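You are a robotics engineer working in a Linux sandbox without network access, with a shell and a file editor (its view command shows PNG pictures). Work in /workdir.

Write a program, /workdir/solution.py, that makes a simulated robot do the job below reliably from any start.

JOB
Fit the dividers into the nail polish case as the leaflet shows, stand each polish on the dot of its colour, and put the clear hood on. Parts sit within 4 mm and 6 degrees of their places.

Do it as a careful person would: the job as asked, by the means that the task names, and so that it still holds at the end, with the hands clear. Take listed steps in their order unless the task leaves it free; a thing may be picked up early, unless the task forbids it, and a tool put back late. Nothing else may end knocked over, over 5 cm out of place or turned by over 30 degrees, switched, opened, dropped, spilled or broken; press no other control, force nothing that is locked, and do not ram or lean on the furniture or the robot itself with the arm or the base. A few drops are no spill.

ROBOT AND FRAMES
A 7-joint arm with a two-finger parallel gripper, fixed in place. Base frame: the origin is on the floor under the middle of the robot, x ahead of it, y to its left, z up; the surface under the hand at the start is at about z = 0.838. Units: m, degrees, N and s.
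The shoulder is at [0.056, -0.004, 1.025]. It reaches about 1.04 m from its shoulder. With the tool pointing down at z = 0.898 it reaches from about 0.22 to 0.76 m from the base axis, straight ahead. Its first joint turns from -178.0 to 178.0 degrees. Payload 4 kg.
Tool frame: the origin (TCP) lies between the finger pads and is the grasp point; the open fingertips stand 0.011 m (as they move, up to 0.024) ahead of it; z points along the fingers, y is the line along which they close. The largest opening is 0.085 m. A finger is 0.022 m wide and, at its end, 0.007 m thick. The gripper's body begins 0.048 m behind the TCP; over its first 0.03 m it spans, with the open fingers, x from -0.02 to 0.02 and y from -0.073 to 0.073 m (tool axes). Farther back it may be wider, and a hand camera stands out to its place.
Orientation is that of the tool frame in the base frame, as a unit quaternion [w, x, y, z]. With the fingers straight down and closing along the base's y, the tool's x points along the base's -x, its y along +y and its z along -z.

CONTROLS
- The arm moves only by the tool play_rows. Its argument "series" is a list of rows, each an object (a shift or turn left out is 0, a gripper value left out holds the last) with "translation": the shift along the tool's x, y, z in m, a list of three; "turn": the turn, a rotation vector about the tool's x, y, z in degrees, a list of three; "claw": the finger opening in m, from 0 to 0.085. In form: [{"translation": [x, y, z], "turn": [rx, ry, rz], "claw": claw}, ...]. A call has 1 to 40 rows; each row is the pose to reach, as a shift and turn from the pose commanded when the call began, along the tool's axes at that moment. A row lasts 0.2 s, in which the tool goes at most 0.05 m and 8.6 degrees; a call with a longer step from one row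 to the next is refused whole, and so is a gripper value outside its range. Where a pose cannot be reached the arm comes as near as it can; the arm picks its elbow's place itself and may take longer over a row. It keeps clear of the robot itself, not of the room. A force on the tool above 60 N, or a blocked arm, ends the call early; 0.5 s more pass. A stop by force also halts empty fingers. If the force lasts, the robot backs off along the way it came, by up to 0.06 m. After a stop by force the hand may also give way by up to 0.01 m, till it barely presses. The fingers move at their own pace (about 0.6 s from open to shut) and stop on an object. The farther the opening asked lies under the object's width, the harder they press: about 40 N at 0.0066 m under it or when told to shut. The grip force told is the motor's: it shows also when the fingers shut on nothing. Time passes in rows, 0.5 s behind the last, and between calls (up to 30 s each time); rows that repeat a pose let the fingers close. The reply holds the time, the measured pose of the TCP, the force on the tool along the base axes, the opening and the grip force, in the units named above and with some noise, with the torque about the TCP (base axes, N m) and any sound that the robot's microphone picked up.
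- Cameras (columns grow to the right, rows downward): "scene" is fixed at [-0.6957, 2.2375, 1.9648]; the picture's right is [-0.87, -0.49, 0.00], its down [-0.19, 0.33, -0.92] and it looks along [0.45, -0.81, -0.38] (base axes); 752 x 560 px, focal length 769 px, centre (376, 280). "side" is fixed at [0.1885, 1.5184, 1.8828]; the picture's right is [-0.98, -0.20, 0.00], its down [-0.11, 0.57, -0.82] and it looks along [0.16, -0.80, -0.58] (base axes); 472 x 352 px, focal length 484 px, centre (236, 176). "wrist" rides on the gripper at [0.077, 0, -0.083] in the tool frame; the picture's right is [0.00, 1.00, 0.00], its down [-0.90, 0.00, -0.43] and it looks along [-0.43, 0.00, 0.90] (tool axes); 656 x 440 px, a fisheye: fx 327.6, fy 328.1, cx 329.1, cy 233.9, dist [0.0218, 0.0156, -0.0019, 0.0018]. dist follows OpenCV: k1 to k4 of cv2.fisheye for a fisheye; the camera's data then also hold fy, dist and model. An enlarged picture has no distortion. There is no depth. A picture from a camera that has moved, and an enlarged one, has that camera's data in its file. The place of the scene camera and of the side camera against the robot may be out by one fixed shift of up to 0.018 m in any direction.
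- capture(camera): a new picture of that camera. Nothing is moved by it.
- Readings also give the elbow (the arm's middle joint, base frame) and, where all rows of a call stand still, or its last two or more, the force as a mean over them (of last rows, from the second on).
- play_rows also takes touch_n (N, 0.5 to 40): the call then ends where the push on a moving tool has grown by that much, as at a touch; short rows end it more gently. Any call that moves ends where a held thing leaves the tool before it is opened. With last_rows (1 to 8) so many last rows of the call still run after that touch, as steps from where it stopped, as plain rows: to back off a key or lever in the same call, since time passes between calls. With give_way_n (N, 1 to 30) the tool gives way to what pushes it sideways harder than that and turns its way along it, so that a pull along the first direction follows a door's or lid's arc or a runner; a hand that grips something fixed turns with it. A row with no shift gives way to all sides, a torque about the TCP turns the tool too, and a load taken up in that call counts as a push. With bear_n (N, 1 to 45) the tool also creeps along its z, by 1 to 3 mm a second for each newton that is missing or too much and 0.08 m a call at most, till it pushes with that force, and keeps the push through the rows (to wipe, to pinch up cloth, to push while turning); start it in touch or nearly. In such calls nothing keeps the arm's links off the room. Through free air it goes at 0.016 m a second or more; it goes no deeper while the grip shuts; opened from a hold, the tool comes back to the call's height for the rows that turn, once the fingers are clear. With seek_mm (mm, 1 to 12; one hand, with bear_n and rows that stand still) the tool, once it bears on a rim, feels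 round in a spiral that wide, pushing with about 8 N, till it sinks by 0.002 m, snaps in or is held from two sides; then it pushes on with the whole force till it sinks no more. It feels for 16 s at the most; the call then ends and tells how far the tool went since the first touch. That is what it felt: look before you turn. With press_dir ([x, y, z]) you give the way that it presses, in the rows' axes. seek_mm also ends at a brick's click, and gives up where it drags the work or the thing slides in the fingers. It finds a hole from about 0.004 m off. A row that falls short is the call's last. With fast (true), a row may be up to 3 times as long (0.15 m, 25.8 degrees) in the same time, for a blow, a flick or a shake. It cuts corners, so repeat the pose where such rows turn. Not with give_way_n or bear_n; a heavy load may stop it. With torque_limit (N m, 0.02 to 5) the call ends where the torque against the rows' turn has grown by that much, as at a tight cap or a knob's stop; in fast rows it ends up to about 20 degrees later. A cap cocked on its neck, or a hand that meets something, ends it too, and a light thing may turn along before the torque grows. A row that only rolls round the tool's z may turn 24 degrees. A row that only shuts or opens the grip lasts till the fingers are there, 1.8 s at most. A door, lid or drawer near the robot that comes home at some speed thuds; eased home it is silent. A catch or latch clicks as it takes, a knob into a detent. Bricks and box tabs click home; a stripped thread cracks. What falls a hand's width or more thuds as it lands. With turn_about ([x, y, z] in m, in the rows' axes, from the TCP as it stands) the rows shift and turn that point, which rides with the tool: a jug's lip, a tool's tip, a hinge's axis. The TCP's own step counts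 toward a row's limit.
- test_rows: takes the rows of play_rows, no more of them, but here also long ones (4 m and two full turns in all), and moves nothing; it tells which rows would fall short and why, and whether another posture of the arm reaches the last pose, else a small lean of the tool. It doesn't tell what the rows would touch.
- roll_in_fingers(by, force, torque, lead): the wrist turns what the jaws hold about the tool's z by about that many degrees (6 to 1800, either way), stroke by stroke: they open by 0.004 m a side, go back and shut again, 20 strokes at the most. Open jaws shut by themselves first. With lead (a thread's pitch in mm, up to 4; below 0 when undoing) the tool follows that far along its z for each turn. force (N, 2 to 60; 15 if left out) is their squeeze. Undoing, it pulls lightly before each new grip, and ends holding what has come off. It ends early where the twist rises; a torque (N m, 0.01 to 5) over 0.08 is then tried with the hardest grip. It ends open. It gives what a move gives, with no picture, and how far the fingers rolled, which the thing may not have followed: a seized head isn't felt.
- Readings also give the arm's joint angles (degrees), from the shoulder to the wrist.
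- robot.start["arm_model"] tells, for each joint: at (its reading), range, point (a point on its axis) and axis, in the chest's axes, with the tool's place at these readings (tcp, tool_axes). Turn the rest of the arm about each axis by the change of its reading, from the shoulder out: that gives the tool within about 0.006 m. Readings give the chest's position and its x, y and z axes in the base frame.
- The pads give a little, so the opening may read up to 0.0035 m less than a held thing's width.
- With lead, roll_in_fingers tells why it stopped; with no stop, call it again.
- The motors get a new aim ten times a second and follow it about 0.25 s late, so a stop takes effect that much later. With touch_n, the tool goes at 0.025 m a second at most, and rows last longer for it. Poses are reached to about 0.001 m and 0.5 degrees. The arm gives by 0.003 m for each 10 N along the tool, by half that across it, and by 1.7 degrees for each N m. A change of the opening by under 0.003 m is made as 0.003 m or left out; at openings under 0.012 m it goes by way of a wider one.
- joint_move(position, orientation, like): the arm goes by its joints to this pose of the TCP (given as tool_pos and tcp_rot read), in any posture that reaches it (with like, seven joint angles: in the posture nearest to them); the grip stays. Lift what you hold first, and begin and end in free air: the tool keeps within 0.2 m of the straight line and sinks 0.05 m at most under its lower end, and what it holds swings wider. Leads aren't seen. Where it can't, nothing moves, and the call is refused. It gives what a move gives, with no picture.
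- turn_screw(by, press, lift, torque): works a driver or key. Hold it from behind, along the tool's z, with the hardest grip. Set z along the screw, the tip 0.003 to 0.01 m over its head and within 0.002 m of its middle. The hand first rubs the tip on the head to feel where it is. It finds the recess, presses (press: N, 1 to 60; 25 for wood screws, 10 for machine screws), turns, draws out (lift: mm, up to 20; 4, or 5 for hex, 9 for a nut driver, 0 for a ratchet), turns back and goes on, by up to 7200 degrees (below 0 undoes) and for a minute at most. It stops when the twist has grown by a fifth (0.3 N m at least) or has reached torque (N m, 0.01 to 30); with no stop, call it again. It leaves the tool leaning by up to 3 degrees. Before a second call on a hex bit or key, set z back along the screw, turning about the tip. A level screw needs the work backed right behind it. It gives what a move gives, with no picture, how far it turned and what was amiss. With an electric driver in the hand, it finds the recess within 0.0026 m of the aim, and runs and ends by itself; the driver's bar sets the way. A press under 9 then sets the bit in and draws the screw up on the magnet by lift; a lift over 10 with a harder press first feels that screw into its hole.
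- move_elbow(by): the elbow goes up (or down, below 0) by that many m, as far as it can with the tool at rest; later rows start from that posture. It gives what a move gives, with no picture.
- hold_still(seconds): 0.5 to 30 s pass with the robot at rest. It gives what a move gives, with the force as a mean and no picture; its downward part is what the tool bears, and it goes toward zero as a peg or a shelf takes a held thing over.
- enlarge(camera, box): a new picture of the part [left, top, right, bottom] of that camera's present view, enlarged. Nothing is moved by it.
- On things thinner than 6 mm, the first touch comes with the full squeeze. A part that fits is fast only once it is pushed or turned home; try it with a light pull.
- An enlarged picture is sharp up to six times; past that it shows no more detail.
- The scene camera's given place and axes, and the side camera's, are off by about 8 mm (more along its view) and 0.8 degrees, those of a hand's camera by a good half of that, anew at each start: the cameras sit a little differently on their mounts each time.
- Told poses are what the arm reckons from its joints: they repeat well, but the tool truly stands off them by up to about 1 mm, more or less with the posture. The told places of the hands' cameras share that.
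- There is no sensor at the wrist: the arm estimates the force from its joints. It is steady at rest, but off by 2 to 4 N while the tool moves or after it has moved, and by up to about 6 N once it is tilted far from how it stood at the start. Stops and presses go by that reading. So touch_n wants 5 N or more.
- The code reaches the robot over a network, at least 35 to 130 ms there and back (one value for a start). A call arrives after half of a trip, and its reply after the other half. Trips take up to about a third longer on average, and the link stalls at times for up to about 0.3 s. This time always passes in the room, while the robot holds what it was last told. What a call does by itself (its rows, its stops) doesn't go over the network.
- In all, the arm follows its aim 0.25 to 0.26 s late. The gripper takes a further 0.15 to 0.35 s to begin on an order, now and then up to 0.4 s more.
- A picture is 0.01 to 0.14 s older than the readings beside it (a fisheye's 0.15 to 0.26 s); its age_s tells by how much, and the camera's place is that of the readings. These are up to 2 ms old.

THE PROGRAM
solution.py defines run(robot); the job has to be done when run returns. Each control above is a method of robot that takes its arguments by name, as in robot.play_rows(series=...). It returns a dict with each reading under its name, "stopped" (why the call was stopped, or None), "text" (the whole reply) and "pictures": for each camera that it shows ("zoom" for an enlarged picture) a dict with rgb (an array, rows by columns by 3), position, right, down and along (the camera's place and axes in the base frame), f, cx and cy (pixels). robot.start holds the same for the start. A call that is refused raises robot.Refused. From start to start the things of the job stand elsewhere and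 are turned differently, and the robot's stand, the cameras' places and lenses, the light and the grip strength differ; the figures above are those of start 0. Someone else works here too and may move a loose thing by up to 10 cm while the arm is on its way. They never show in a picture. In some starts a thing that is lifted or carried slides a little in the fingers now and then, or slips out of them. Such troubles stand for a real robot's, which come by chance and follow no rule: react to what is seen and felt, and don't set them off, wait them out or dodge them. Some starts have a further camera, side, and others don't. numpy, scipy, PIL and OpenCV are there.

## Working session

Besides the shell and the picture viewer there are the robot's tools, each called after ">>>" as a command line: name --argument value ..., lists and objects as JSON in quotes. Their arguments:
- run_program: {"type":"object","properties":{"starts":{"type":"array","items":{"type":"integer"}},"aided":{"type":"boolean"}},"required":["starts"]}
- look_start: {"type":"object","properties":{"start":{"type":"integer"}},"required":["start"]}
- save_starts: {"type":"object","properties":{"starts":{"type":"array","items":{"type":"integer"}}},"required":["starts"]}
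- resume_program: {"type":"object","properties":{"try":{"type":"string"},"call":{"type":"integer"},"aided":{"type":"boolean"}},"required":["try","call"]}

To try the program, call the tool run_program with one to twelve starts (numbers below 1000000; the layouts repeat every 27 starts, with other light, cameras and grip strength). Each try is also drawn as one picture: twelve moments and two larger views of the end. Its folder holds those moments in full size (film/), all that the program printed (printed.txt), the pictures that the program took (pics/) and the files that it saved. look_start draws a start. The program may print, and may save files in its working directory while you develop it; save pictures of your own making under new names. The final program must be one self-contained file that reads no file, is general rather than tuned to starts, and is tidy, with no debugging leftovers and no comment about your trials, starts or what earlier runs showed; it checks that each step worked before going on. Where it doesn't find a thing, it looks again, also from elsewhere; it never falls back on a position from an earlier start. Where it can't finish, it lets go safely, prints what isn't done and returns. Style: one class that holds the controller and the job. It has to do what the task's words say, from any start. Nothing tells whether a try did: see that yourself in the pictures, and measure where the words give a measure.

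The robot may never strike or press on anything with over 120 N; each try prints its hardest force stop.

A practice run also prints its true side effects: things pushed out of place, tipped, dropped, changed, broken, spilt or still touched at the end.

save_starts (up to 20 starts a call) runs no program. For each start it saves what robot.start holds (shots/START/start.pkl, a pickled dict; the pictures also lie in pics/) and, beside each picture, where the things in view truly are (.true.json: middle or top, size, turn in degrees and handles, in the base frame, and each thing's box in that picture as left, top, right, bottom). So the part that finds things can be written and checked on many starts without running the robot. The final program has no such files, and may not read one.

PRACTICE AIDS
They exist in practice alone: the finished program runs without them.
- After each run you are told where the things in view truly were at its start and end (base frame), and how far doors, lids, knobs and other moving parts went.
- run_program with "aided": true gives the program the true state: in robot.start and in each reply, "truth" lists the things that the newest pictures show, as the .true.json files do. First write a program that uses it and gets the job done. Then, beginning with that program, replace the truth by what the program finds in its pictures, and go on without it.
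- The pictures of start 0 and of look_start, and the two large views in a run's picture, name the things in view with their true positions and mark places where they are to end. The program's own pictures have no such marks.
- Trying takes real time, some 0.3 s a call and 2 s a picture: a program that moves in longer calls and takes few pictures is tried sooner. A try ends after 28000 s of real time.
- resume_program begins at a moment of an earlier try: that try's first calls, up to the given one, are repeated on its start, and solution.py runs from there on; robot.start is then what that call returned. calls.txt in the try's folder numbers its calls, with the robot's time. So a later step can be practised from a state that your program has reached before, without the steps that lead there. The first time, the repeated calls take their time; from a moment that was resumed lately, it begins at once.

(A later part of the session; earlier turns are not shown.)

```bash
cd /workdir && sed -n 270,520p src/f_robot.py; cat rec.py drop.py x1.py dev.py mk.py
```

```text
    def search_case(self):
        """Find the case anew from high above."""
        place = self.things['case'][:3, 3]
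        for side in (0.0, 0.1, -0.1):
            if self.rise_over(place - 0.1 * self.row[:3, 1] + side * self.row[:3, 0]):
                score, frame = find_case([self.uncovered(self.look())], place, 0.16, self.seated)[0]
                note('search case', score, frame)  #D
                if score > 0.2:
                    self.set_case(frame)
                    if self.find_case_again() is not None:
                        return
        raise RuntimeError('the case is not in sight')

    def review(self):
        """Look at the parts in the case from two sides, and strike those that are not in their places off the list."""
        views, place = [], self.things['case'][:3, 3]
        for side in (-0.07, 0.07):
            tool = eye_pose(level(place - 0.04 * self.row[:3, 1] + side * self.row[:3, 0], 1.17), 0, 20)
            self.travel(tool, OPEN)
            views.append(self.zoom(carry(self.things['case'], bounds('hood', 0.005))))
        if self.find_case_again(0.5) is None:
            self.search_case()
        for name in [name for name in self.seated if name in DOTS]:
            frame = self.measure([hidden(view, self.in_front(view, name)) for view in views], name)
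            self.check_seat(name, self.things['case'], frame)

    def in_front(self, view, name):
        """The case's other bottles that stand nearer to the camera."""
        distances = {other: np.linalg.norm(self.things[other][:3, 3] - view.place) for other in self.seated if other in DOTS}
        return {other: self.things[other] for other, distance in distances.items() if distance < distances[name]}

    def find_in_hand(self):
        held = self.held
        frame = self.tool @ held.frame
        fitted, score = find_held(self.zoom(carry(frame, bounds(held.name, 0.012))), held.name, frame, held.width)
        note('in hand', held.name, score, change_text(self.tool, fitted @ np.linalg.inv(frame) @ self.tool), fitted)  #D
        if score < 0.25:
            raise RuntimeError(f'the {held.name} part is not in the fingers as it should be')
        held.frame = np.linalg.inv(self.tool) @ fitted

    # -------------------------------------------------------------- handling

    def pick(self, plan):
        """Take a part and lift it; tells whether the plan still held when the part was seen from close by."""
        name, width, hold, rise = plan.name, plan.grasp.width, plan.pick @ plan.grasp.tool, plan.rise
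        self.travel(shifted(self.things[name] @ hold, rise), width + 0.04)
        frame = self.find_again(name)
        target = frame @ hold
        if ease_of(self.room, self.things, name, frame, target[None], rise[None], width)[0] < min(0.45, plan.ease - 0.1):
            return False
        self.way_out = shifted(target, rise)
        self.glide(shifted(target, 0.8 * rise), 0.01, width + SPARE)
        self.glide(target, 0.005, touch_n=8)
        self.set_fingers(width - 0.008)
        if not max(width - 0.005, 0.002) < self.opening < width + 0.003:
            self.set_fingers(width + SPARE)
            raise RuntimeError(f'the fingers missed the {name} part')
        slip = change_between(self.tool, target) * [1, 0, 1, 0, 1, 0]
        self.held = Record(name=name, width=width, origin=frame, frame=nudged(np.eye(4), slip) @ np.linalg.inv(plan.grasp.tool))
        del self.things[name]
        self.seated.pop(name, None)
        self.glide(shifted(self.aimed, 0.015 * unit(rise) + 0.005 * UP), 0.005)
        self.glide(self.way_out, 0.015)
        self.way_out = None
        return True

    def holding_over(self, goal, height):
        return shifted(goal, height * UP) @ np.linalg.inv(self.held.frame)

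    def best_turn(self, goal):
        """The goal, turned so that the hand has the most room there with the part as it is held; or None."""
        grasp = Record(tool=np.linalg.inv(self.held.frame), width=self.held.width)
        options = best_turns(self.room, self.things, self.held.name, goal, [grasp])
        return options[0].turn if options else None

    def lower(self, goal):
        """Lower the held part toward the goal till it touches; gives how high over it it stopped."""
        self.play(straight(self.aimed, self.holding_over(goal, -0.007), 0.002), touch_n=7)
        height = (self.tool @ self.held.frame)[2, 3] - goal[2, 3]
        note('lowered', height)  #D
        return height

    def let_go(self, frame):
        name, width = self.held.name, self.held.width
        self.things[name], self.held = frame, None
        self.set_fingers(width + SPARE)
        self.glide(shifted(self.aimed, 0.03 * UP), 0.01)
        self.glide(shifted(self.aimed, (rise_of(name) - 0.03) * UP), 0.02, width + (SPARE if name in DOTS else 0.04))

    def put_aside(self, goals):
        """Set the held part down on the counter, at the first of the goals where the hand has room."""
        name = self.held.name
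        for goal in goals:
            turn = self.best_turn(goal)
            if turn is None or not self.try_travel(self.holding_over(goal @ turn, rise_of(name))):
                continue
            self.find_in_hand()
            self.glide(self.holding_over(goal @ turn, 0.8 * rise_of(name)), 0.01)
            self.glide(self.holding_over(goal @ turn, 0.015), 0.005, touch_n=8)
            if self.lower(goal @ turn) < 0.008:
                self.let_go(goal)
                return self.find_again(name)
            self.glide(self.holding_over(goal @ turn, rise_of(name)), 0.01)
        raise RuntimeError(f'there is no place for the {name} part')

    def line_up(self):
        """Bring the held part over its seat, by fresh pictures of the case and of the part; gives the seat's pose."""
        name = self.held.name
        least = 0.55
        for _ in range(5):
            turn = self.best_turn(self.things['case'] @ seat_of(name))
            if turn is None:
                break
            self.travel(self.holding_over(self.things['case'] @ seat_of(name) @ turn, rise_of(name)))
            self.find_in_hand()
            if self.find_case_again(least) is None:
                self.search_case()
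                least = 0.35
                continue
            goal = self.things['case'] @ seat_of(name) @ turn
            miss = change_between(self.aimed, self.holding_over(goal, rise_of(name)))
            if np.linalg.norm(miss[:3]) < 0.004 and np.linalg.norm(miss[3:]) < np.radians(3):
                return goal
        raise RuntimeError(f'the {name} part cannot be brought over its place')

    def put_in(self):
        name, blocked = self.held.name, 0
        for _ in FEELERS:
            x, y, turn = FEELERS[blocked]
            goal = nudged(self.line_up(), [x / 1000, y / 1000, 0, 0, 0, np.radians(turn)])
            self.glide(self.holding_over(goal, 0.93 * rise_of(name)), 0.01)
            self.play(straight(self.aimed, self.holding_over(goal, WALL + 0.006), 0.005), touch_n=8)
            height = self.lower(goal)
            if -0.0055 < height < 0.012:
                break
            blocked += height > 0
            self.glide(self.holding_over(goal, rise_of(name)), 0.01)
        else:
            raise RuntimeError(f'the {name} part does not go in')
        self.let_go(self.things['case'] @ seat_of(name))
        self.seated[name] = seat_of(name)
        case = self.find_case_again()
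        if case is None:
            raise RuntimeError('the case is not where it should be')
        self.check_seat(name, case, self.find_again(name))

    def check_seat(self, name, case, frame):
        """Strike a part off the list if it is not seen close enough to its place in the case."""
        miss = 1.0 if frame is None else np.linalg.norm(change_between(case @ seat_of(name), frame)[:3])
        note('SEAT', name, miss * 1e3)  #D
        if miss > 0.003:
            del self.seated[name]
            self.things[name] = self.things[name] if frame is None else frame

    def next_move(self, name):
        """The plan that seats a part, or that first moves it, or a part in its way, to a better place."""
        seat = self.things['case'] @ seat_of(name)
        plan = plan_way(self.room, self.things, name, seat)
        distances = {other: distance_to(other, frame, self.things[name][:3, 3] + 0.015 * UP) for other, frame in self.things.items()
                     if other not in (name, 'case', *self.seated) and kind_of(other) not in LENGTH}
        for other in sorted(distances, key=distances.get):
            if ease_in(plan) > 0.7 or distances[other] > 0.1:
                break
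            rest = {key: frame for key, frame in self.things.items() if key != other}
            if ease_in(plan_way(self.room, rest, name, seat)) > ease_in(plan) + 0.25:
                aside = plan_way(self.room, self.things, other, None)
                plan = aside if ease_in(aside) > ease_in(plan) + 0.1 else plan
        if plan is None:
            raise RuntimeError(f'the hand has no room to take the {name} part')
        plan.seats = plan.goal is seat
        note('PLAN', plan.name, 'seat' if plan.seats else plan.goal, plan_text(plan, self.things), plan.rise.round(3))  #D
        return plan

    def do_step(self, name):
        for _ in range(6):
            if name in self.seated:
                return
            if name not in self.things:
                raise RuntimeError(f'the {name} part is not in sight')
            plan = self.next_move(name)
            if self.pick(plan):
                self.put_in() if plan.seats else self.put_aside([plan.goal])
        raise RuntimeError(f'the {name} part could not be fitted')

    def back_off(self):
        """After trouble: draw the hand out, and set down what the fingers still hold."""
        above = shifted(self.aimed, np.clip(1.02 - self.aimed[2, 3], 0.0, 0.09) * UP)
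        self.play(straight(self.aimed, above if self.way_out is None else self.way_out, 0.01))
        self.way_out = None
        if self.held:
            name = self.held.name
            goals = resting_places(self.room, {**self.things, name: self.held.origin}, name)
            self.put_aside([self.held.origin] + [goal for goal, _ in goals])

    def give_up(self):
        """Leave the hand empty and clear. A part that finds no place is set down on whatever is under it."""
        with suppress(RuntimeError, self.robot.Refused):
            self.back_off()
        if self.held:
            with suppress(RuntimeError, self.robot.Refused):
                self.play(straight(self.aimed, pose(level(self.aimed[:3, 3], COUNTER), self.aimed[:3, :3]), 0.004), touch_n=6)
                self.let_go(self.tool @ self.held.frame)

    def assemble(self):
        if self.row is None:
            self.find_work()
        self.survey()
        for name in STEPS[:-1]:
            self.do_step(name)
        self.review()
        for name in STEPS:
            self.do_step(name)

    def work(self):
        """Do the job; after trouble, look afresh and go on, as long as that leads anywhere."""
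        setbacks, most_done = 0, 0
        while setbacks < 4:
            try:
                if setbacks:
                    self.back_off()
                self.assemble()
                print('The case is assembled.')
                return
            except (RuntimeError, self.robot.Refused) as trouble:
                print(f'Trouble: {trouble}')
                note('TROUBLE', trouble)  #D
                self.look()  #D
                setbacks = 1 if len(self.seated) > most_done else setbacks + 1
                most_done = max(most_done, len(self.seated))
        self.give_up()
        print('Not done:', ', '.join(name for name in STEPS if name not in self.seated) or 'the last check')


def run(robot):
    Fitter(robot).work()


# ---- development only
import pickle, time
_log = None
def fmt(f): return '%s yaw %.1f tilt %s'%((f[:3,3]*1e3).round(1),np.degrees(azimuth(f[:3,0])),np.degrees(np.cross(UP,f[:3,2])[:2]).round(1))
def note(*a):
    global _log
    if _log is None: _log=open('log.txt','w')
    print('[%d]'%Rec.n,*[fmt(x) if isinstance(x,np.ndarray) and x.shape==(4,4) else round(float(x),4) if isinstance(x,(float,np.floating)) else x for x in a],file=_log,flush=True)
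def change_text(a,b):
    c=change_between(a,b); return 'd%s r%s'%((c[:3]*1e3).round(1),np.degrees(c[3:]).round(1))
def plan_text(p,th):
    t=th[p.name]@p.pick@p.grasp.tool; g=p.goal@p.put@p.grasp.tool
    ti=lambda t:np.degrees(np.arccos(min(1,-t[2,2])))
    return 'm%.1f e%.2f w%d lean %d>%d q7 %d>%d'%(p.merit,p.ease,p.grasp.width*1e3,round(ti(t)),round(ti(g)),joints_for(t)[6],joints_for(g)[6])
def dump(name,x): pickle.dump(x,open(name,'wb'))
class Rec:
    n=0
    def __init__(s,robot):
        s.r=robot; s.start=robot.start; s.Refused=robot.Refused; s.f=open('rec.pk','wb'); s.save('start',{},robot.start)
    def save(s,name,kw,rep):
        rep=dict(rep)
        if rep.get('pictures'):
            rep['pictures']={k:{**p,'rgb':cv2.imencode('.png',p['rgb'])[1]} for k,p in rep['pictures'].items() if k in('wrist','zoom')}
        pickle.dump((name,kw,rep),s.f); s.f.flush()
    def __getattr__(s,name):
        def call(**kw):
            rep=getattr(s.r,name)(**kw); Rec.n+=1; s.save(name,kw,rep); return rep
        return call
def run(robot):  # dev
    np.set_printoptions(suppress=True,linewidth=200)
    Fitter(Rec(robot)).work()


import zlib
class DropRec(Rec):
    fuse=None
    def play_rows(s,**kw):
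        rows=kw['series']; hit=s.fuse is not None and s.fuse<len(rows)
        if hit:
            rows=[dict(r) for r in rows[:s.fuse+4]]
            for r in rows[s.fuse:]: r['claw']=min(.085,s.width+.012)
            kw={**kw,'series':rows}; s.fuse=None
        elif s.fuse is not None: s.fuse-=len(rows)
        rep=s.r.play_rows(**kw); Rec.n+=1; s.save('play_rows',kw,rep)
        return {**rep,'grip_width':0.0} if hit else rep
class Dropper(Fitter):
    drops={}
    def set_fingers(self,opening):
        Fitter.set_fingers(self,opening)
        n=getattr(self,'picking',None)
        if n in self.drops and opening<self.pw:
            self.robot.fuse=self.drops.pop(n); self.robot.width=self.pw; note('FUSE',n,self.robot.fuse)
    def pick(self,plan):
        self.picking,self.pw=plan.name,plan.grasp.width
        try: return Fitter.pick(self,plan)
        finally: self.picking=None
def rng_of(robot): return np.random.default_rng(zlib.crc32(robot.start['pictures']['wrist']['rgb'].tobytes()))
def run(robot):
    np.set_printoptions(suppress=True,linewidth=200)
    rng=rng_of(robot); F=Dropper(DropRec(robot)); F.find_work(); F.survey()
    k=rng.integers(0,4); names=[STEPS[k]]+([STEPS[k+2]] if k<2 else [])
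    F.drops={n:int(rng.integers(2,22)) for n in names}; spots=[]
    for n in STEPS[:4]:
        if not F.drops: break
        try: F.do_step(n)
        except RuntimeError as e:
            note('TROUBLE',e); spots.append(F.tool[:3,3]); F.back_off()
    note('SURVEY')
    for eyes in SURVEY:
        for x,y in eyes:
            if F.rise_over(carry(F.row,np.array([x,y,0.]))): F.look()
    F.rise_over(carry(F.row,np.array([.15,-.1,0.])))
    T=[t for t in F.robot.capture(camera='wrist')['truth'] if 'divider' in t['name'] and 'board' not in t['name']]
    for t in T:
        if t['tilt']>3 or min(abs(t['centre'][2]-z) for z in (.863,.867))>.002:
            note('INSPECT',t); c=level(t['centre'],.85)
            x, y, _ = carry(np.linalg.inv(F.row), c)
            for eye in carry(F.row,np.clip([[x - 0.09, y - 0.1, 0], [x + 0.09, y - 0.1, 0], [x, y + 0.03, 0]], [-0.5, -0.22, 0], [0.5, 0.07, 0])):
                if F.rise_over(eye): F.zoom(c+corners((-.085,.085),(-.085,.085),(0,.04)))
    dump('end.pk',(F.things,F.seated))
import pickle,glob,os,sys,time
import numpy as np, cv2
src=''.join(open(f).read() for f in sorted(glob.glob('/workdir/src/*.py')))
open('/workdir/sol.py','w').write(src)
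sys.path.insert(0,'/workdir')
from sol import *
import sol
def oldview(f,mount=np.zeros(6),bal=np.ones(3)/170):
    d=pickle.load(open(f,'rb')); v=read_view(d['pic'],mount,bal,d['w']); v.truth=d['truth']; return v
def bgr(v): return np.clip((v.rgb*v.balance)[:,:,::-1]*170,0,255).astype(np.uint8).copy()
def draw(im,v,frame,outline,col=(0,255,255),k=1):
    _,px,t,n=edge_probe(v,frame,outline)
    for p,tt in zip(px,t): cv2.line(im,tuple((((p-tt*.7+.5)*k-.5)*16).astype(int)),tuple((((p+tt*.7+.5)*k-.5)*16).astype(int)),col,1,cv2.LINE_AA,4)
    return im
from mos import mosaic
def show(ims,cols=3,w=656): mosaic(ims,'/workdir/v/m.png',cols,w)
def g8(a,lo=0,hi=1): return cv2.cvtColor((np.clip((a-lo)/(hi-lo),0,1)*255).astype(np.uint8),cv2.COLOR_GRAY2BGR)
def lv(f,mount=None):
    d=pickle.load(open(f,'rb')); v=read_view(d['pic'],d['mount'] if mount is None else mount,d['bal'],d['w']); v.truth=d['truth']; v.d=d; return v
def fmt(f): return '%s yaw %.2f tilt %s'%((f[:3,3]*1e3).round(2),np.degrees(azimuth(f[:3,0])),np.degrees(np.cross(UP,f[:3,2])[:2]).round(2))
def big(v,k=1.5): return cv2.resize(bgr(v),None,fx=k,fy=k,interpolation=cv2.INTER_CUBIC)
def tframe(t,z=None): return flat_pose(*t['centre'][:2],t['foot_top_z'][0] if z is None else z,np.radians(t['yaw']))
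def tget(v,name): return [t for t in v.truth if t['name']==name]
def records(run):
    out=[]
    with open(f'/workdir/runs/{run}/rec.pk','rb') as f:
        while True:
            try: out.append(pickle.load(f))
            except EOFError: return out
def pic_of(rep):
    p=dict(list(rep['pictures'].values())[0]); p['rgb']=cv2.imdecode(p['rgb'],1); return p
def views_of(run,mount=np.zeros(6),bal=np.ones(3)/170,lo=1,hi=9999):
    V={}; w=.085
    for n,(name,kw,rep) in enumerate(records(run)):
        w=rep.get('grip_width',w)
        if name in('capture','enlarge') and lo<=n<=hi: V[n]=read_view(pic_of(rep),mount,bal,w)
    return V
from tr import truth
LAY=list(range(27))
def data(i):
    run=[r for r in ('013','012','011','010') if os.path.exists(f'/workdir/runs/{r}_start{i}/cal.pk') and (r,i)!=('013',6)][0]+f'_start{i}'
    m,bal,case,row,n=pickle.load(open(f'/workdir/runs/{run}/cal.pk','rb'))
    V=list(views_of(run,m,bal,lo=n).values())
    T={}
    for t in truth(i): T.setdefault(t['name'],[]).append(t)
    return Record(case=case,row=row,S=[v for v in V if v.dist is not None],Z=[v for v in V if v.dist is None],T=T,run=run,m=m,bal=bal)
def axis_err(f,t):
    c=f[:3,3]+.036*f[:3,2]; return '%s tilt %.0f/%d'%(((c-t['centre'])*1e3).round(1),tilt_of(f),t['tilt'])
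def roomim(room,things,k=3):
    solid=room.gaps<0; h=np.where(solid.any(0),room.heights[len(room.heights)-1-np.argmax(solid[::-1],0)],COUNTER)
    im=cv2.applyColorMap((ramp(h,COUNTER,1.16)*255).astype(np.uint8),cv2.COLORMAP_TURBO)
    im[room.board&~solid.any(0)]=(80,140,180); im[room.counter&~room.board&~solid.any(0)]=(90,90,90)
    im=cv2.resize(im,None,fx=k,fy=k,interpolation=cv2.INTER_NEAREST)
    for n,f in things.items():
        p=grid_index(room.grid,carry(f,bounds(n)))*k+k/2
        cv2.polylines(im,[cv2.convexHull(p.astype(np.int32))],True,(255,255,255),1)
    return im[::-1]
np.set_printoptions(suppress=True,linewidth=200)
def job(run):
    room,th,row,m,bal,n=pickle.load(open(f'/workdir/runs/{run}/room.pk','rb'))
    R=records(run); W=[]; w=.085
    for _,_,rep in R: w=rep.get('grip_width',w); W.append(w)
    return Record(room=room,th=th,row=row,m=m,bal=bal,n=n,R=R,view=lambda k:read_view(pic_of(R[k][2]),m,bal,W[k]))
"""python3 mk.py [--final] [extra files]: build solution.py. Lines ending in #D are for development only."""
import glob,sys,re
final='--final' in sys.argv
src=''.join(open(f).read() for f in sorted(glob.glob('/workdir/src/*.py')))
if final:
    src=''.join(l for l in src.splitlines(True) if not l.rstrip().endswith('#D'))
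else:
    src+=open('/workdir/rec.py').read()+''.join(open(f).read() for f in sys.argv[1:])
open('/workdir/solution.py','w').write(src)
```

```bash
cd /workdir && python3 mk.py && python3 -c "import ast;ast.parse(open('solution.py').read())" && echo ok && cat fin.py lg.sh && ls runs/019_start81 runs/019_start81/pics | head -30
```

```text
ok
"""python3 fin.py runs...: true final errors (aided recordings)"""
from dev import *
def final(run):
    R=records(run); last={}
    for _,_,rep in R:
        cnt={}
        for t in rep.get('truth',[]): cnt.setdefault(t['name'],[]).append(t)
        for k,v in cnt.items():
            if k not in last or len(v)>=len(last[k]): last[k]=v
    if 'nail polish case' not in last: return run+' no truth'
    c=last['nail polish case'][0]; case=flat_pose(*c['centre'][:2],FLOOR,np.radians(c['yaw'])); out=[]; worst=0
    for name in STEPS:
        k=kind_of(name); ts=last.get({'grey':'long grey divider','brown':'short brown divider','hood':'clear hood'}.get(k,k+' nail polish'),[])
        seat=case@seat_of(name); mid=seat[:3,3]+UP*{'grey':.017,'brown':.017,'hood':.052}.get(k,.036)
        if not ts: out.append(name+' ?'); continue
        t=min(ts,key=lambda t:np.linalg.norm(mid-t['centre'])); e=(np.array(t['centre'])-mid)@case[:3,:3]*1e3
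        ang=max(t['tilt'],0 if k in DOTS else abs(wrap(t['yaw']-np.degrees(azimuth(seat[:3,0])),180)))
        worst=max(worst,np.linalg.norm(e))
        if np.linalg.norm(e)>2.2 or ang>2: out.append('%s %s a%d'%(name,e.round(1),ang))
    return '%s worst %.1f calls %d t %.0f %s'%(run,worst,len(R),[r['t'] for _,_,r in R if 't' in r][-1],out)
if __name__=='__main__':
    for run in sys.argv[1:]: print(final(run))
#!/bin/bash
# lg.sh run pattern before after
grep -n "" runs/$1/log.txt | sed 's/stopped in row \([0-9]*\): the force on the tool changed.*/TOUCH \1/; s/; the commanded pose.*//' | grep -E -B${3:-0} -A${4:-0} "$2" | cut -d: -f2- | cut -c1-190
runs/019_start81:
calls.txt
end.pk
film
film.png
log.txt
pics
printed.txt
rec.pk
room.pk
solution.py

runs/019_start81/pics:
000_scene.json
000_scene.png
000_side.json
000_side.png
000_wrist.json
000_wrist.png
008_wrist.json
008_wrist.png
011_wrist.json
011_wrist.png
013_zoom.json
013_zoom.png
016_zoom.json
016_zoom.png
018_zoom.json
018_zoom.png
021_zoom.json
```

>>> run_program --starts '[105,112,98,114,115,99,96,100]' --aided true

```text
start 105: the program ran to its end; ended at 939 s after 453 calls; force stops 0; side effects: none; picture: runs/020_start105/film.png
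truly, at the start (base frame, m): nail polish case middle [0.406, 0.406, 0.861], turned -43.0 degrees; long grey divider middle [0.513, 0.307, 0.863], turned 42.0 degrees; short brown divider middle [0.563, 0.25, 0.863], turned 42.0 degrees; long grey divider middle [0.538, 0.278, 0.863], turned 42.0 degrees; short brown divider middle [0.588, 0.221, 0.863], turned 42.0 degrees; yellow nail polish middle [0.129, 0.527, 0.852], turned 134.0 degrees; pink nail polish middle [0.225, 0.583, 0.882], turned 56.0 degrees; teal nail polish middle [0.372, 0.562, 0.882], turned -34.0 degrees; red nail polish middle [0.269, 0.475, 0.882], turned -174.0 degrees; white nail polish middle [0.247, 0.535, 0.882], turned 167.0 degrees; purple nail polish middle [0.107, 0.66, 0.882], turned -140.0 degrees; orange nail polish middle [0.341, 0.633, 0.882], turned 48.0 degrees; green nail polish middle [0.169, 0.687, 0.882], turned 134.0 degrees; clear hood middle [0.655, 0.147, 0.898], turned -48.0 degrees; divider board middle [0.603, 0.205, 0.848], turned -48.0 degrees; make-up sponge middle [0.715, 0.026, 0.857]
truly, at the end (base frame, m): nail polish case middle [0.406, 0.406, 0.861], turned -43.0 degrees; long grey divider middle [0.42, 0.421, 0.867], turned 137.0 degrees; short brown divider middle [0.423, 0.391, 0.867], turned 47.0 degrees; long grey divider middle [0.392, 0.392, 0.867], turned 137.0 degrees; short brown divider middle [0.389, 0.422, 0.867], turned 47.0 degrees; blue nail polish middle [0.432, 0.434, 0.886], turned -136.0 degrees; yellow nail polish middle [0.414, 0.345, 0.886], turned -25.0 degrees; pink nail polish middle [0.372, 0.437, 0.886], turned 28.0 degrees; teal nail polish middle [0.466, 0.405, 0.886], turned -123.0 degrees; red nail polish middle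 [0.345, 0.409, 0.886], turned 172.0 degrees; white nail polish middle [0.406, 0.407, 0.886], turned 139.0 degrees; purple nail polish middle [0.4, 0.466, 0.886], turned -138.0 degrees; orange nail polish middle [0.379, 0.378, 0.886], turned -85.0 degrees; green nail polish middle [0.441, 0.374, 0.886], turned 125.0 degrees; clear hood middle [0.407, 0.407, 0.902], turned -43.0 degrees; straightener jaw middle [0.616, 0.516, 0.886], turned to 8.0 degrees (shut 0.0, open 8.0)
truly, parts that move: wax warmer dial turns from 0 (shut) to 180 (open) degrees: 0 at the start, 0 to 0 on the way, 0 at the end; straightener jaw turns from 0 (shut) to 8 (open) degrees: 8 at the start, 8 to 8 on the way, 8 at the end; steamer nozzle turns from 0 (shut) to 30 (open) degrees: -0 at the start, -0 to -0 on the way, -0 at the end; make-up mirror head turns from 0 (shut) to 25 (open) degrees: 0 at the start, 0 to 0 on the way, 0 at the end; hair straightener switch slides from 0 (shut) to 10 (open) mm: 0 at the start, 0 to 0 on the way, 0 at the end; facial steamer power button slides from 0 (shut) to 2 (open) mm: -0 at the start, -0 to -0 on the way, -0 at the end; nail drawer slides from 0 (shut) to 360 (open) mm: 0 at the start, 0 to 0 on the way, 0 at the end
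Trouble: the grey 1 part slipped out of the fingers
Trouble: the hood part slipped out of the fingers
The case is assembled.

start 112: the program ran to its end; ended at 735 s after 357 calls; force stops 0; side effects: none; picture: runs/020_start112/film.png
truly, at the start (base frame, m): nail polish case middle [0.453, 0.339, 0.861], turned -51.0 degrees; long grey divider middle [0.607, 0.292, 0.863], turned 46.0 degrees; short brown divider middle [0.662, 0.239, 0.863], turned 46.0 degrees; long grey divider middle [0.634, 0.265, 0.863], turned 46.0 degrees; short brown divider middle [0.689, 0.212, 0.863], turned 46.0 degrees; blue nail polish middle [0.215, 0.564, 0.882], turned -151.0 degrees; yellow nail polish middle [0.313, 0.602, 0.882], turned 39.0 degrees; pink nail polish middle [0.429, 0.543, 0.882], turned -154.0 degrees; teal nail polish middle [0.37, 0.58, 0.882], turned 106.0 degrees; red nail polish middle [0.303, 0.527, 0.882], turned 120.0 degrees; white nail polish middle [0.21, 0.7, 0.882], turned 66.0 degrees; purple nail polish middle [0.274, 0.48, 0.882], turned -94.0 degrees; orange nail polish middle [0.401, 0.491, 0.882], turned -11.0 degrees; green nail polish middle [0.323, 0.75, 0.852], turned 139.0 degrees; clear hood middle [0.761, 0.143, 0.898], turned -44.0 degrees
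truly, at the end (base frame, m): nail polish case middle [0.453, 0.339, 0.861], turned -51.0 degrees; long grey divider middle [0.469, 0.351, 0.867], turned 129.0 degrees; short brown divider middle [0.468, 0.321, 0.867], turned 39.0 degrees; long grey divider middle [0.438, 0.326, 0.867], turned 129.0 degrees; short brown divider middle [0.439, 0.357, 0.867], turned 39.0 degrees; blue nail polish middle [0.485, 0.365, 0.886], turned 173.0 degrees; yellow nail polish middle [0.451, 0.279, 0.886], turned -13.0 degrees; pink nail polish middle [0.425, 0.375, 0.886], turned -54.0 degrees; teal nail polish middle [0.514, 0.329, 0.886], turned -35.0 degrees; red nail polish middle [0.392, 0.35, 0.886], turned 99.0 degrees; white nail polish middle [0.452, 0.339, 0.886], turned -60.0 degrees; purple nail polish middle [0.457, 0.399, 0.886], turned -115.0 degrees; orange nail polish middle [0.422, 0.315, 0.886], turned -17.0 degrees; green nail polish middle [0.481, 0.302, 0.886], turned 121.0 degrees; clear hood middle [0.454, 0.339, 0.902], turned -51.0 degrees; straightener jaw middle [0.651, 0.48, 0.886], turned to 8.0 degrees (shut 0.0, open 8.0)
truly, parts that move: wax warmer dial turns from 0 (shut) to 180 (open) degrees: 0 at the start, 0 to 0 on the way, 0 at the end; straightener jaw turns from 0 (shut) to 8 (open) degrees: 8 at the start, 8 to 8 on the way, 8 at the end; steamer nozzle turns from 0 (shut) to 30 (open) degrees: -0 at the start, -0 to -0 on the way, -0 at the end; make-up mirror head turns from 0 (shut) to 25 (open) degrees: 0 at the start, 0 to 0 on the way, 0 at the end; nail drawer slides from 0 (shut) to 360 (open) mm: 0 at the start, 0 to 0 on the way, 0 at the end; facial steamer power button slides from 0 (shut) to 2 (open) mm: -0 at the start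, -0 to -0 on the way, -0 at the end
The case is assembled.

start 98: the program ran to its end; ended at 790 s after 386 calls; force stops 0; side effects: none; picture: runs/020_start98/film.png
truly, at the start (base frame, m): nail polish case middle [0.441, 0.36, 0.861], turned -51.0 degrees; long grey divider middle [0.536, 0.276, 0.863], turned 48.0 degrees; short brown divider middle [0.593, 0.225, 0.863], turned 48.0 degrees; long grey divider middle [0.565, 0.25, 0.863], turned 48.0 degrees; short brown divider middle [0.621, 0.199, 0.863], turned 48.0 degrees; blue nail polish middle [0.163, 0.594, 0.882], turned -167.0 degrees; yellow nail polish middle [0.297, 0.588, 0.882], turned -88.0 degrees; pink nail polish middle [0.236, 0.534, 0.882], turned 164.0 degrees; teal nail polish middle [0.329, 0.431, 0.882], turned 58.0 degrees; red nail polish middle [0.339, 0.536, 0.882], turned -18.0 degrees; white nail polish middle [0.216, 0.691, 0.882], turned 151.0 degrees; purple nail polish middle [0.256, 0.486, 0.882], turned 30.0 degrees; orange nail polish middle [0.377, 0.494, 0.882], turned 80.0 degrees; green nail polish middle [0.331, 0.694, 0.852], turned 129.0 degrees; clear hood middle [0.695, 0.132, 0.898], turned -42.0 degrees; divider board middle [0.637, 0.184, 0.848], turned -42.0 degrees
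truly, at the end (base frame, m): nail polish case middle [0.442, 0.36, 0.861], turned -51.0 degrees; long grey divider middle [0.458, 0.372, 0.867], turned 129.0 degrees; short brown divider middle [0.456, 0.342, 0.867], turned -141.0 degrees; long grey divider middle [0.426, 0.347, 0.867], turned 129.0 degrees; short brown divider middle [0.427, 0.378, 0.867], turned -141.0 degrees; blue nail polish middle [0.472, 0.383, 0.886], turned -69.0 degrees; yellow nail polish middle [0.438, 0.299, 0.886], turned -155.0 degrees; pink nail polish middle [0.413, 0.396, 0.886], turned 158.0 degrees; teal nail polish middle [0.502, 0.35, 0.886], turned -53.0 degrees; red nail polish middle [0.382, 0.371, 0.886], turned -85.0 degrees; white nail polish middle [0.441, 0.359, 0.886], turned 25.0 degrees; purple nail polish middle [0.444, 0.42, 0.886], turned 84.0 degrees; orange nail polish middle [0.41, 0.336, 0.886], turned 29.0 degrees; green nail polish middle [0.47, 0.324, 0.886], turned -146.0 degrees; clear hood middle [0.442, 0.359, 0.902], turned -51.0 degrees; straightener jaw middle [0.651, 0.48, 0.886], turned to 8.0 degrees (shut 0.0, open 8.0)
truly, parts that move: wax warmer dial turns from 0 (shut) to 180 (open) degrees: 0 at the start, 0 to 0 on the way, 0 at the end; straightener jaw turns from 0 (shut) to 8 (open) degrees: 8 at the start, 8 to 8 on the way, 8 at the end; steamer nozzle turns from 0 (shut) to 30 (open) degrees: -0 at the start, -0 to -0 on the way, -0 at the end; make-up mirror head turns from 0 (shut) to 25 (open) degrees: 0 at the start, 0 to 0 on the way, 0 at the end; nail drawer slides from 0 (shut) to 360 (open) mm: 0 at the start, 0 to 0 on the way, 0 at the end; facial steamer power button slides from 0 (shut) to 2 (open) mm: -0 at the start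, -0 to -0 on the way, -0 at the end
The case is assembled.

start 114: the program ran to its end; ended at 766 s after 381 calls; force stops 0; side effects: none; picture: runs/020_start114/film.png
truly, at the start (base frame, m): nail polish case middle [0.467, 0.401, 0.861], turned -45.0 degrees; long grey divider middle [0.548, 0.279, 0.863], turned 48.0 degrees; short brown divider middle [0.604, 0.228, 0.863], turned 48.0 degrees; long grey divider middle [0.576, 0.254, 0.863], turned 48.0 degrees; short brown divider middle [0.632, 0.203, 0.863], turned 48.0 degrees; blue nail polish middle [0.337, 0.676, 0.882], turned 118.0 degrees; yellow nail polish middle [0.372, 0.478, 0.882], turned 109.0 degrees; pink nail polish middle [0.253, 0.744, 0.882], turned 112.0 degrees; teal nail polish middle [0.199, 0.634, 0.882], turned 107.0 degrees; red nail polish middle [0.346, 0.551, 0.882], turned -138.0 degrees; white nail polish middle [0.228, 0.583, 0.882], turned -146.0 degrees; purple nail polish middle [0.292, 0.635, 0.882], turned -94.0 degrees; orange nail polish middle [0.432, 0.562, 0.882], turned -111.0 degrees; green nail polish middle [0.378, 0.641, 0.882], turned 41.0 degrees; clear hood middle [0.706, 0.135, 0.898], turned -42.0 degrees
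truly, at the end (base frame, m): nail polish case middle [0.467, 0.401, 0.861], turned -45.0 degrees; long grey divider middle [0.481, 0.415, 0.867], turned -45.0 degrees; short brown divider middle [0.484, 0.385, 0.867], turned 45.0 degrees; long grey divider middle [0.452, 0.387, 0.867], turned -45.0 degrees; short brown divider middle [0.451, 0.418, 0.867], turned 45.0 degrees; blue nail polish middle [0.495, 0.429, 0.886], turned 88.0 degrees; yellow nail polish middle [0.47, 0.341, 0.886], turned 92.0 degrees; pink nail polish middle [0.433, 0.434, 0.886], turned 7.0 degrees; teal nail polish middle [0.529, 0.398, 0.886], turned 107.0 degrees; red nail polish middle [0.405, 0.405, 0.886], turned -152.0 degrees; white nail polish middle [0.467, 0.401, 0.886], turned -175.0 degrees; purple nail polish middle [0.463, 0.462, 0.886], turned -155.0 degrees; orange nail polish middle [0.438, 0.373, 0.886], turned -126.0 degrees; green nail polish middle [0.5, 0.37, 0.886], turned -4.0 degrees; clear hood middle [0.466, 0.4, 0.902], turned -46.0 degrees; straightener jaw middle [0.687, 0.516, 0.886], turned to 8.0 degrees (shut 0.0, open 8.0)
truly, parts that move: wax warmer dial turns from 0 (shut) to 180 (open) degrees: 0 at the start, 0 to 0 on the way, 0 at the end; straightener jaw turns from 0 (shut) to 8 (open) degrees: 8 at the start, 8 to 8 on the way, 8 at the end; steamer nozzle turns from 0 (shut) to 30 (open) degrees: -0 at the start, -0 to -0 on the way, -0 at the end; make-up mirror head turns from 0 (shut) to 25 (open) degrees: 0 at the start, 0 to 0 on the way, 0 at the end; facial steamer power button slides from 0 (shut) to 2 (open) mm: -0 at the start, -0 to -0 on the way, -0 at the end
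The case is assembled.

start 115: the program ran to its end; ended at 689 s after 349 calls; force stops 0; side effects: none; picture: runs/020_start115/film.png
truly, at the start (base frame, m): nail polish case middle [0.541, 0.05, 0.861], turned -92.0 degrees; long grey divider middle [0.604, -0.131, 0.863], turned 3.0 degrees; short brown divider middle [0.608, -0.207, 0.863], turned 3.0 degrees; long grey divider middle [0.606, -0.169, 0.863], turned 3.0 degrees; short brown divider middle [0.61, -0.245, 0.863], turned 3.0 degrees; blue nail polish middle [0.407, 0.308, 0.852], turned -95.0 degrees; yellow nail polish middle [0.478, 0.187, 0.882], turned -74.0 degrees; pink nail polish middle [0.53, 0.335, 0.882], turned -55.0 degrees; teal nail polish middle [0.472, 0.358, 0.882], turned 79.0 degrees; red nail polish middle [0.628, 0.193, 0.882], turned -136.0 degrees; white nail polish middle [0.515, 0.251, 0.882], turned -65.0 degrees; purple nail polish middle [0.57, 0.259, 0.882], turned -52.0 degrees; green nail polish middle [0.624, 0.284, 0.882], turned -112.0 degrees; clear hood middle [0.615, -0.345, 0.898], turned -87.0 degrees; polish board middle [0.555, 0.305, 0.842], turned -90.0 degrees; wax warmer dial middle [0.665, 0.26, 0.878], turned to 0.0 degrees (shut 0.0, open 180.0)
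truly, at the end (base frame, m): nail polish case middle [0.541, 0.05, 0.861], turned -92.0 degrees; long grey divider middle [0.562, 0.049, 0.867], turned 88.0 degrees; short brown divider middle [0.541, 0.027, 0.867], turned -2.0 degrees; long grey divider middle [0.522, 0.05, 0.867], turned 88.0 degrees; short brown divider middle [0.543, 0.073, 0.867], turned -2.0 degrees; blue nail polish middle [0.582, 0.049, 0.886], turned 124.0 degrees; yellow nail polish middle [0.5, 0.005, 0.886], turned -105.0 degrees; pink nail polish middle [0.543, 0.096, 0.886], turned -87.0 degrees; teal nail polish middle [0.58, 0.003, 0.886], turned 33.0 degrees; red nail polish middle [0.503, 0.098, 0.886], turned -48.0 degrees; white nail polish middle [0.541, 0.05, 0.886], turned -97.0 degrees; purple nail polish middle [0.582, 0.095, 0.886], turned -69.0 degrees; orange nail polish middle [0.502, 0.052, 0.886], turned -78.0 degrees; green nail polish middle [0.54, 0.005, 0.886], turned 126.0 degrees; clear hood middle [0.542, 0.05, 0.902], turned -92.0 degrees; straightener jaw middle [0.75, -0.021, 0.886], turned to 8.0 degrees (shut 0.0, open 8.0)
truly, parts that move: wax warmer dial turns from 0 (shut) to 180 (open) degrees: 0 at the start, 0 to 0 on the way, 0 at the end; straightener jaw turns from 0 (shut) to 8 (open) degrees: 8 at the start, 8 to 8 on the way, 8 at the end; steamer nozzle turns from 0 (shut) to 30 (open) degrees: -0 at the start, -0 to -0 on the way, -0 at the end; make-up mirror head turns from 0 (shut) to 25 (open) degrees: 0 at the start, 0 to 0 on the way, 0 at the end; hair straightener switch slides from 0 (shut) to 10 (open) mm: 0 at the start, 0 to 0 on the way, 0 at the end; nail drawer slides from 0 (shut) to 360 (open) mm: 0 at the start, 0 to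 0 on the way, 0 at the end
The case is assembled.

start 99: the program ran to its end; ended at 1036 s after 500 calls; force stops 0; side effects: none; picture: runs/020_start99/film.png
truly, at the start (base frame, m): nail polish case middle [0.542, -0.185, 0.861], turned -98.0 degrees; long grey divider middle [0.651, -0.337, 0.863], turned -2.0 degrees; short brown divider middle [0.648, -0.413, 0.863], turned -2.0 degrees; long grey divider middle [0.649, -0.375, 0.863], turned -2.0 degrees; short brown divider middle [0.647, -0.451, 0.863], turned -2.0 degrees; blue nail polish middle [0.466, 0.215, 0.852], turned -86.0 degrees; yellow nail polish middle [0.559, 0.042, 0.882], turned -86.0 degrees; pink nail polish middle [0.675, -0.025, 0.882], turned -131.0 degrees; teal nail polish middle [0.454, 0.096, 0.852], turned 91.0 degrees; red nail polish middle [0.682, 0.06, 0.882], turned 175.0 degrees; white nail polish middle [0.618, 0.062, 0.882], turned -106.0 degrees; purple nail polish middle [0.584, 0.119, 0.882], turned 172.0 degrees; orange nail polish middle [0.682, 0.11, 0.882], turned -2.0 degrees; green nail polish middle [0.645, 0.214, 0.882], turned 136.0 degrees; clear hood middle [0.643, -0.551, 0.898], turned -92.0 degrees
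truly, at the end (base frame, m): nail polish case middle [0.542, -0.185, 0.861], turned -98.0 degrees; long grey divider middle [0.562, -0.188, 0.867], turned -99.0 degrees; short brown divider middle [0.538, -0.208, 0.867], turned -8.0 degrees; long grey divider middle [0.522, -0.182, 0.867], turned -99.0 degrees; short brown divider middle [0.546, -0.163, 0.867], turned -9.0 degrees; blue nail polish middle [0.466, 0.215, 0.852], turned -86.0 degrees; yellow nail polish middle [0.559, 0.042, 0.882], turned -86.0 degrees; pink nail polish middle [0.675, -0.025, 0.882], turned -131.0 degrees; teal nail polish middle [0.469, 0.09, 0.853], turned 96.0 degrees; red nail polish middle [0.682, 0.06, 0.882], turned 175.0 degrees; white nail polish middle [0.618, 0.062, 0.882], turned -106.0 degrees; purple nail polish middle [0.584, 0.119, 0.882], turned 172.0 degrees; orange nail polish middle [0.682, 0.11, 0.882], turned -2.0 degrees; green nail polish middle [0.645, 0.214, 0.882], turned 136.0 degrees; clear hood middle [0.425, -0.414, 0.89], turned -93.0 degrees; polish board middle [0.605, 0.105, 0.842], turned -90.0 degrees
truly, parts that move: straightener jaw turns from 0 (shut) to 8 (open) degrees: 8 at the start, 8 to 8 on the way, 8 at the end; steamer nozzle turns from 0 (shut) to 30 (open) degrees: -0 at the start, -0 to -0 on the way, -0 at the end; make-up mirror head turns from 0 (shut) to 25 (open) degrees: 0 at the start, 0 to 0 on the way, 0 at the end; nail drawer slides from 0 (shut) to 360 (open) mm: 0 at the start, 0 to 0 on the way, 0 at the end
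Trouble: the teal part cannot be brought over its place
Trouble: the teal part cannot be brought over its place
Trouble: the teal part cannot be brought over its place
Trouble: the teal part cannot be brought over its place
Not done: teal, blue, purple, green, white, pink, yellow, orange, red, hood

start 96: the program ran to its end; ended at 687 s after 337 calls; force stops 0; side effects: none; picture: runs/020_start96/film.png
truly, at the start (base frame, m): nail polish case middle [0.55, 0.0, 0.861], turned -90.0 degrees; long grey divider middle [0.532, -0.15, 0.863], turned 1.0 degrees; short brown divider middle [0.533, -0.226, 0.863], turned 1.0 degrees; long grey divider middle [0.533, -0.188, 0.863], turned 1.0 degrees; short brown divider middle [0.534, -0.264, 0.863], turned 1.0 degrees; blue nail polish middle [0.404, 0.303, 0.852], turned -91.0 degrees; yellow nail polish middle [0.402, 0.153, 0.852], turned 90.0 degrees; pink nail polish middle [0.566, 0.128, 0.882], turned -110.0 degrees; teal nail polish middle [0.632, 0.138, 0.882], turned 51.0 degrees; red nail polish middle [0.568, 0.193, 0.882], turned -154.0 degrees; white nail polish middle [0.546, 0.272, 0.882], turned 72.0 degrees; purple nail polish middle [0.614, 0.378, 0.882], turned -167.0 degrees; orange nail polish middle [0.54, 0.368, 0.882], turned -92.0 degrees; green nail polish middle [0.626, 0.298, 0.882], turned 173.0 degrees; clear hood middle [0.536, -0.364, 0.898], turned -89.0 degrees; divider board middle [0.534, -0.286, 0.848], turned -89.0 degrees
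truly, at the end (base frame, m): nail polish case middle [0.55, 0.0, 0.861], turned -90.0 degrees; long grey divider middle [0.57, 0.0, 0.867], turned 90.0 degrees; short brown divider middle [0.551, -0.023, 0.867], turned 0.0 degrees; long grey divider middle [0.53, 0.0, 0.867], turned 90.0 degrees; short brown divider middle [0.551, 0.023, 0.867], turned 0.0 degrees; blue nail polish middle [0.59, -0.001, 0.886], turned -48.0 degrees; yellow nail polish middle [0.51, -0.044, 0.886], turned -47.0 degrees; pink nail polish middle [0.551, 0.046, 0.886], turned -125.0 degrees; teal nail polish middle [0.59, -0.046, 0.886], turned 96.0 degrees; red nail polish middle [0.51, 0.045, 0.886], turned 162.0 degrees; white nail polish middle [0.55, 0.0, 0.886], turned 42.0 degrees; purple nail polish middle [0.59, 0.046, 0.886], turned -1.0 degrees; orange nail polish middle [0.512, 0.0, 0.886], turned -31.0 degrees; green nail polish middle [0.55, -0.046, 0.886], turned 81.0 degrees; clear hood middle [0.551, 0.0, 0.902], turned -90.0 degrees; straightener jaw middle [0.75, -0.071, 0.886], turned to 8.0 degrees (shut 0.0, open 8.0)
truly, parts that move: wax warmer dial turns from 0 (shut) to 180 (open) degrees: 0 at the start, 0 to 0 on the way, 0 at the end; straightener jaw turns from 0 (shut) to 8 (open) degrees: 8 at the start, 8 to 8 on the way, 8 at the end; steamer nozzle turns from 0 (shut) to 30 (open) degrees: -0 at the start, -0 to -0 on the way, -0 at the end; make-up mirror head turns from 0 (shut) to 25 (open) degrees: 0 at the start, 0 to 0 on the way, 0 at the end; nail drawer slides from 0 (shut) to 360 (open) mm: 0 at the start, 0 to 0 on the way, 0 at the end
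The case is assembled.

start 100: the program ran to its end; ended at 758 s after 376 calls; force stops 0; side effects: none; picture: runs/020_start100/film.png
truly, at the start (base frame, m): nail polish case middle [0.442, 0.384, 0.861], turned -49.0 degrees; long grey divider middle [0.547, 0.292, 0.863], turned 43.0 degrees; short brown divider middle [0.599, 0.237, 0.863], turned 43.0 degrees; long grey divider middle [0.573, 0.265, 0.863], turned 43.0 degrees; short brown divider middle [0.625, 0.209, 0.863], turned 43.0 degrees; blue nail polish middle [0.306, 0.646, 0.882], turned 108.0 degrees; yellow nail polish middle [0.423, 0.542, 0.882], turned -16.0 degrees; pink nail polish middle [0.278, 0.579, 0.882], turned -133.0 degrees; teal nail polish middle [0.136, 0.609, 0.882], turned 140.0 degrees; red nail polish middle [0.196, 0.645, 0.882], turned -115.0 degrees; white nail polish middle [0.152, 0.492, 0.852], turned 138.0 degrees; purple nail polish middle [0.346, 0.534, 0.882], turned -143.0 degrees; orange nail polish middle [0.271, 0.378, 0.852], turned -49.0 degrees; green nail polish middle [0.276, 0.496, 0.882], turned 26.0 degrees; clear hood middle [0.694, 0.137, 0.898], turned -47.0 degrees; polish board middle [0.28, 0.571, 0.842], turned -44.0 degrees
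truly, at the end (base frame, m): nail polish case middle [0.442, 0.384, 0.861], turned -49.0 degrees; long grey divider middle [0.457, 0.397, 0.867], turned 131.0 degrees; short brown divider middle [0.458, 0.367, 0.867], turned 41.0 degrees; long grey divider middle [0.427, 0.371, 0.867], turned 131.0 degrees; short brown divider middle [0.427, 0.402, 0.867], turned 41.0 degrees; blue nail polish middle [0.472, 0.412, 0.886], turned 43.0 degrees; yellow nail polish middle [0.443, 0.324, 0.886], turned -170.0 degrees; pink nail polish middle [0.412, 0.418, 0.886], turned -167.0 degrees; teal nail polish middle [0.503, 0.376, 0.886], turned 152.0 degrees; red nail polish middle [0.382, 0.392, 0.886], turned -29.0 degrees; white nail polish middle [0.443, 0.385, 0.886], turned -145.0 degrees; purple nail polish middle [0.441, 0.446, 0.886], turned 123.0 degrees; orange nail polish middle [0.412, 0.356, 0.886], turned 157.0 degrees; green nail polish middle [0.472, 0.35, 0.886], turned 6.0 degrees; clear hood middle [0.443, 0.384, 0.902], turned -49.0 degrees; straightener jaw middle [0.651, 0.48, 0.886], turned to 8.0 degrees (shut 0.0, open 8.0)
truly, parts that move: wax warmer dial turns from 0 (shut) to 180 (open) degrees: 0 at the start, 0 to 0 on the way, 0 at the end; straightener jaw turns from 0 (shut) to 8 (open) degrees: 8 at the start, 8 to 8 on the way, 8 at the end; steamer nozzle turns from 0 (shut) to 30 (open) degrees: -0 at the start, -0 to -0 on the way, -0 at the end; make-up mirror head turns from 0 (shut) to 25 (open) degrees: 0 at the start, 0 to 0 on the way, 0 at the end; nail drawer slides from 0 (shut) to 360 (open) mm: 0 at the start, 0 to 0 on the way, 0 at the end
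The case is assembled.
```

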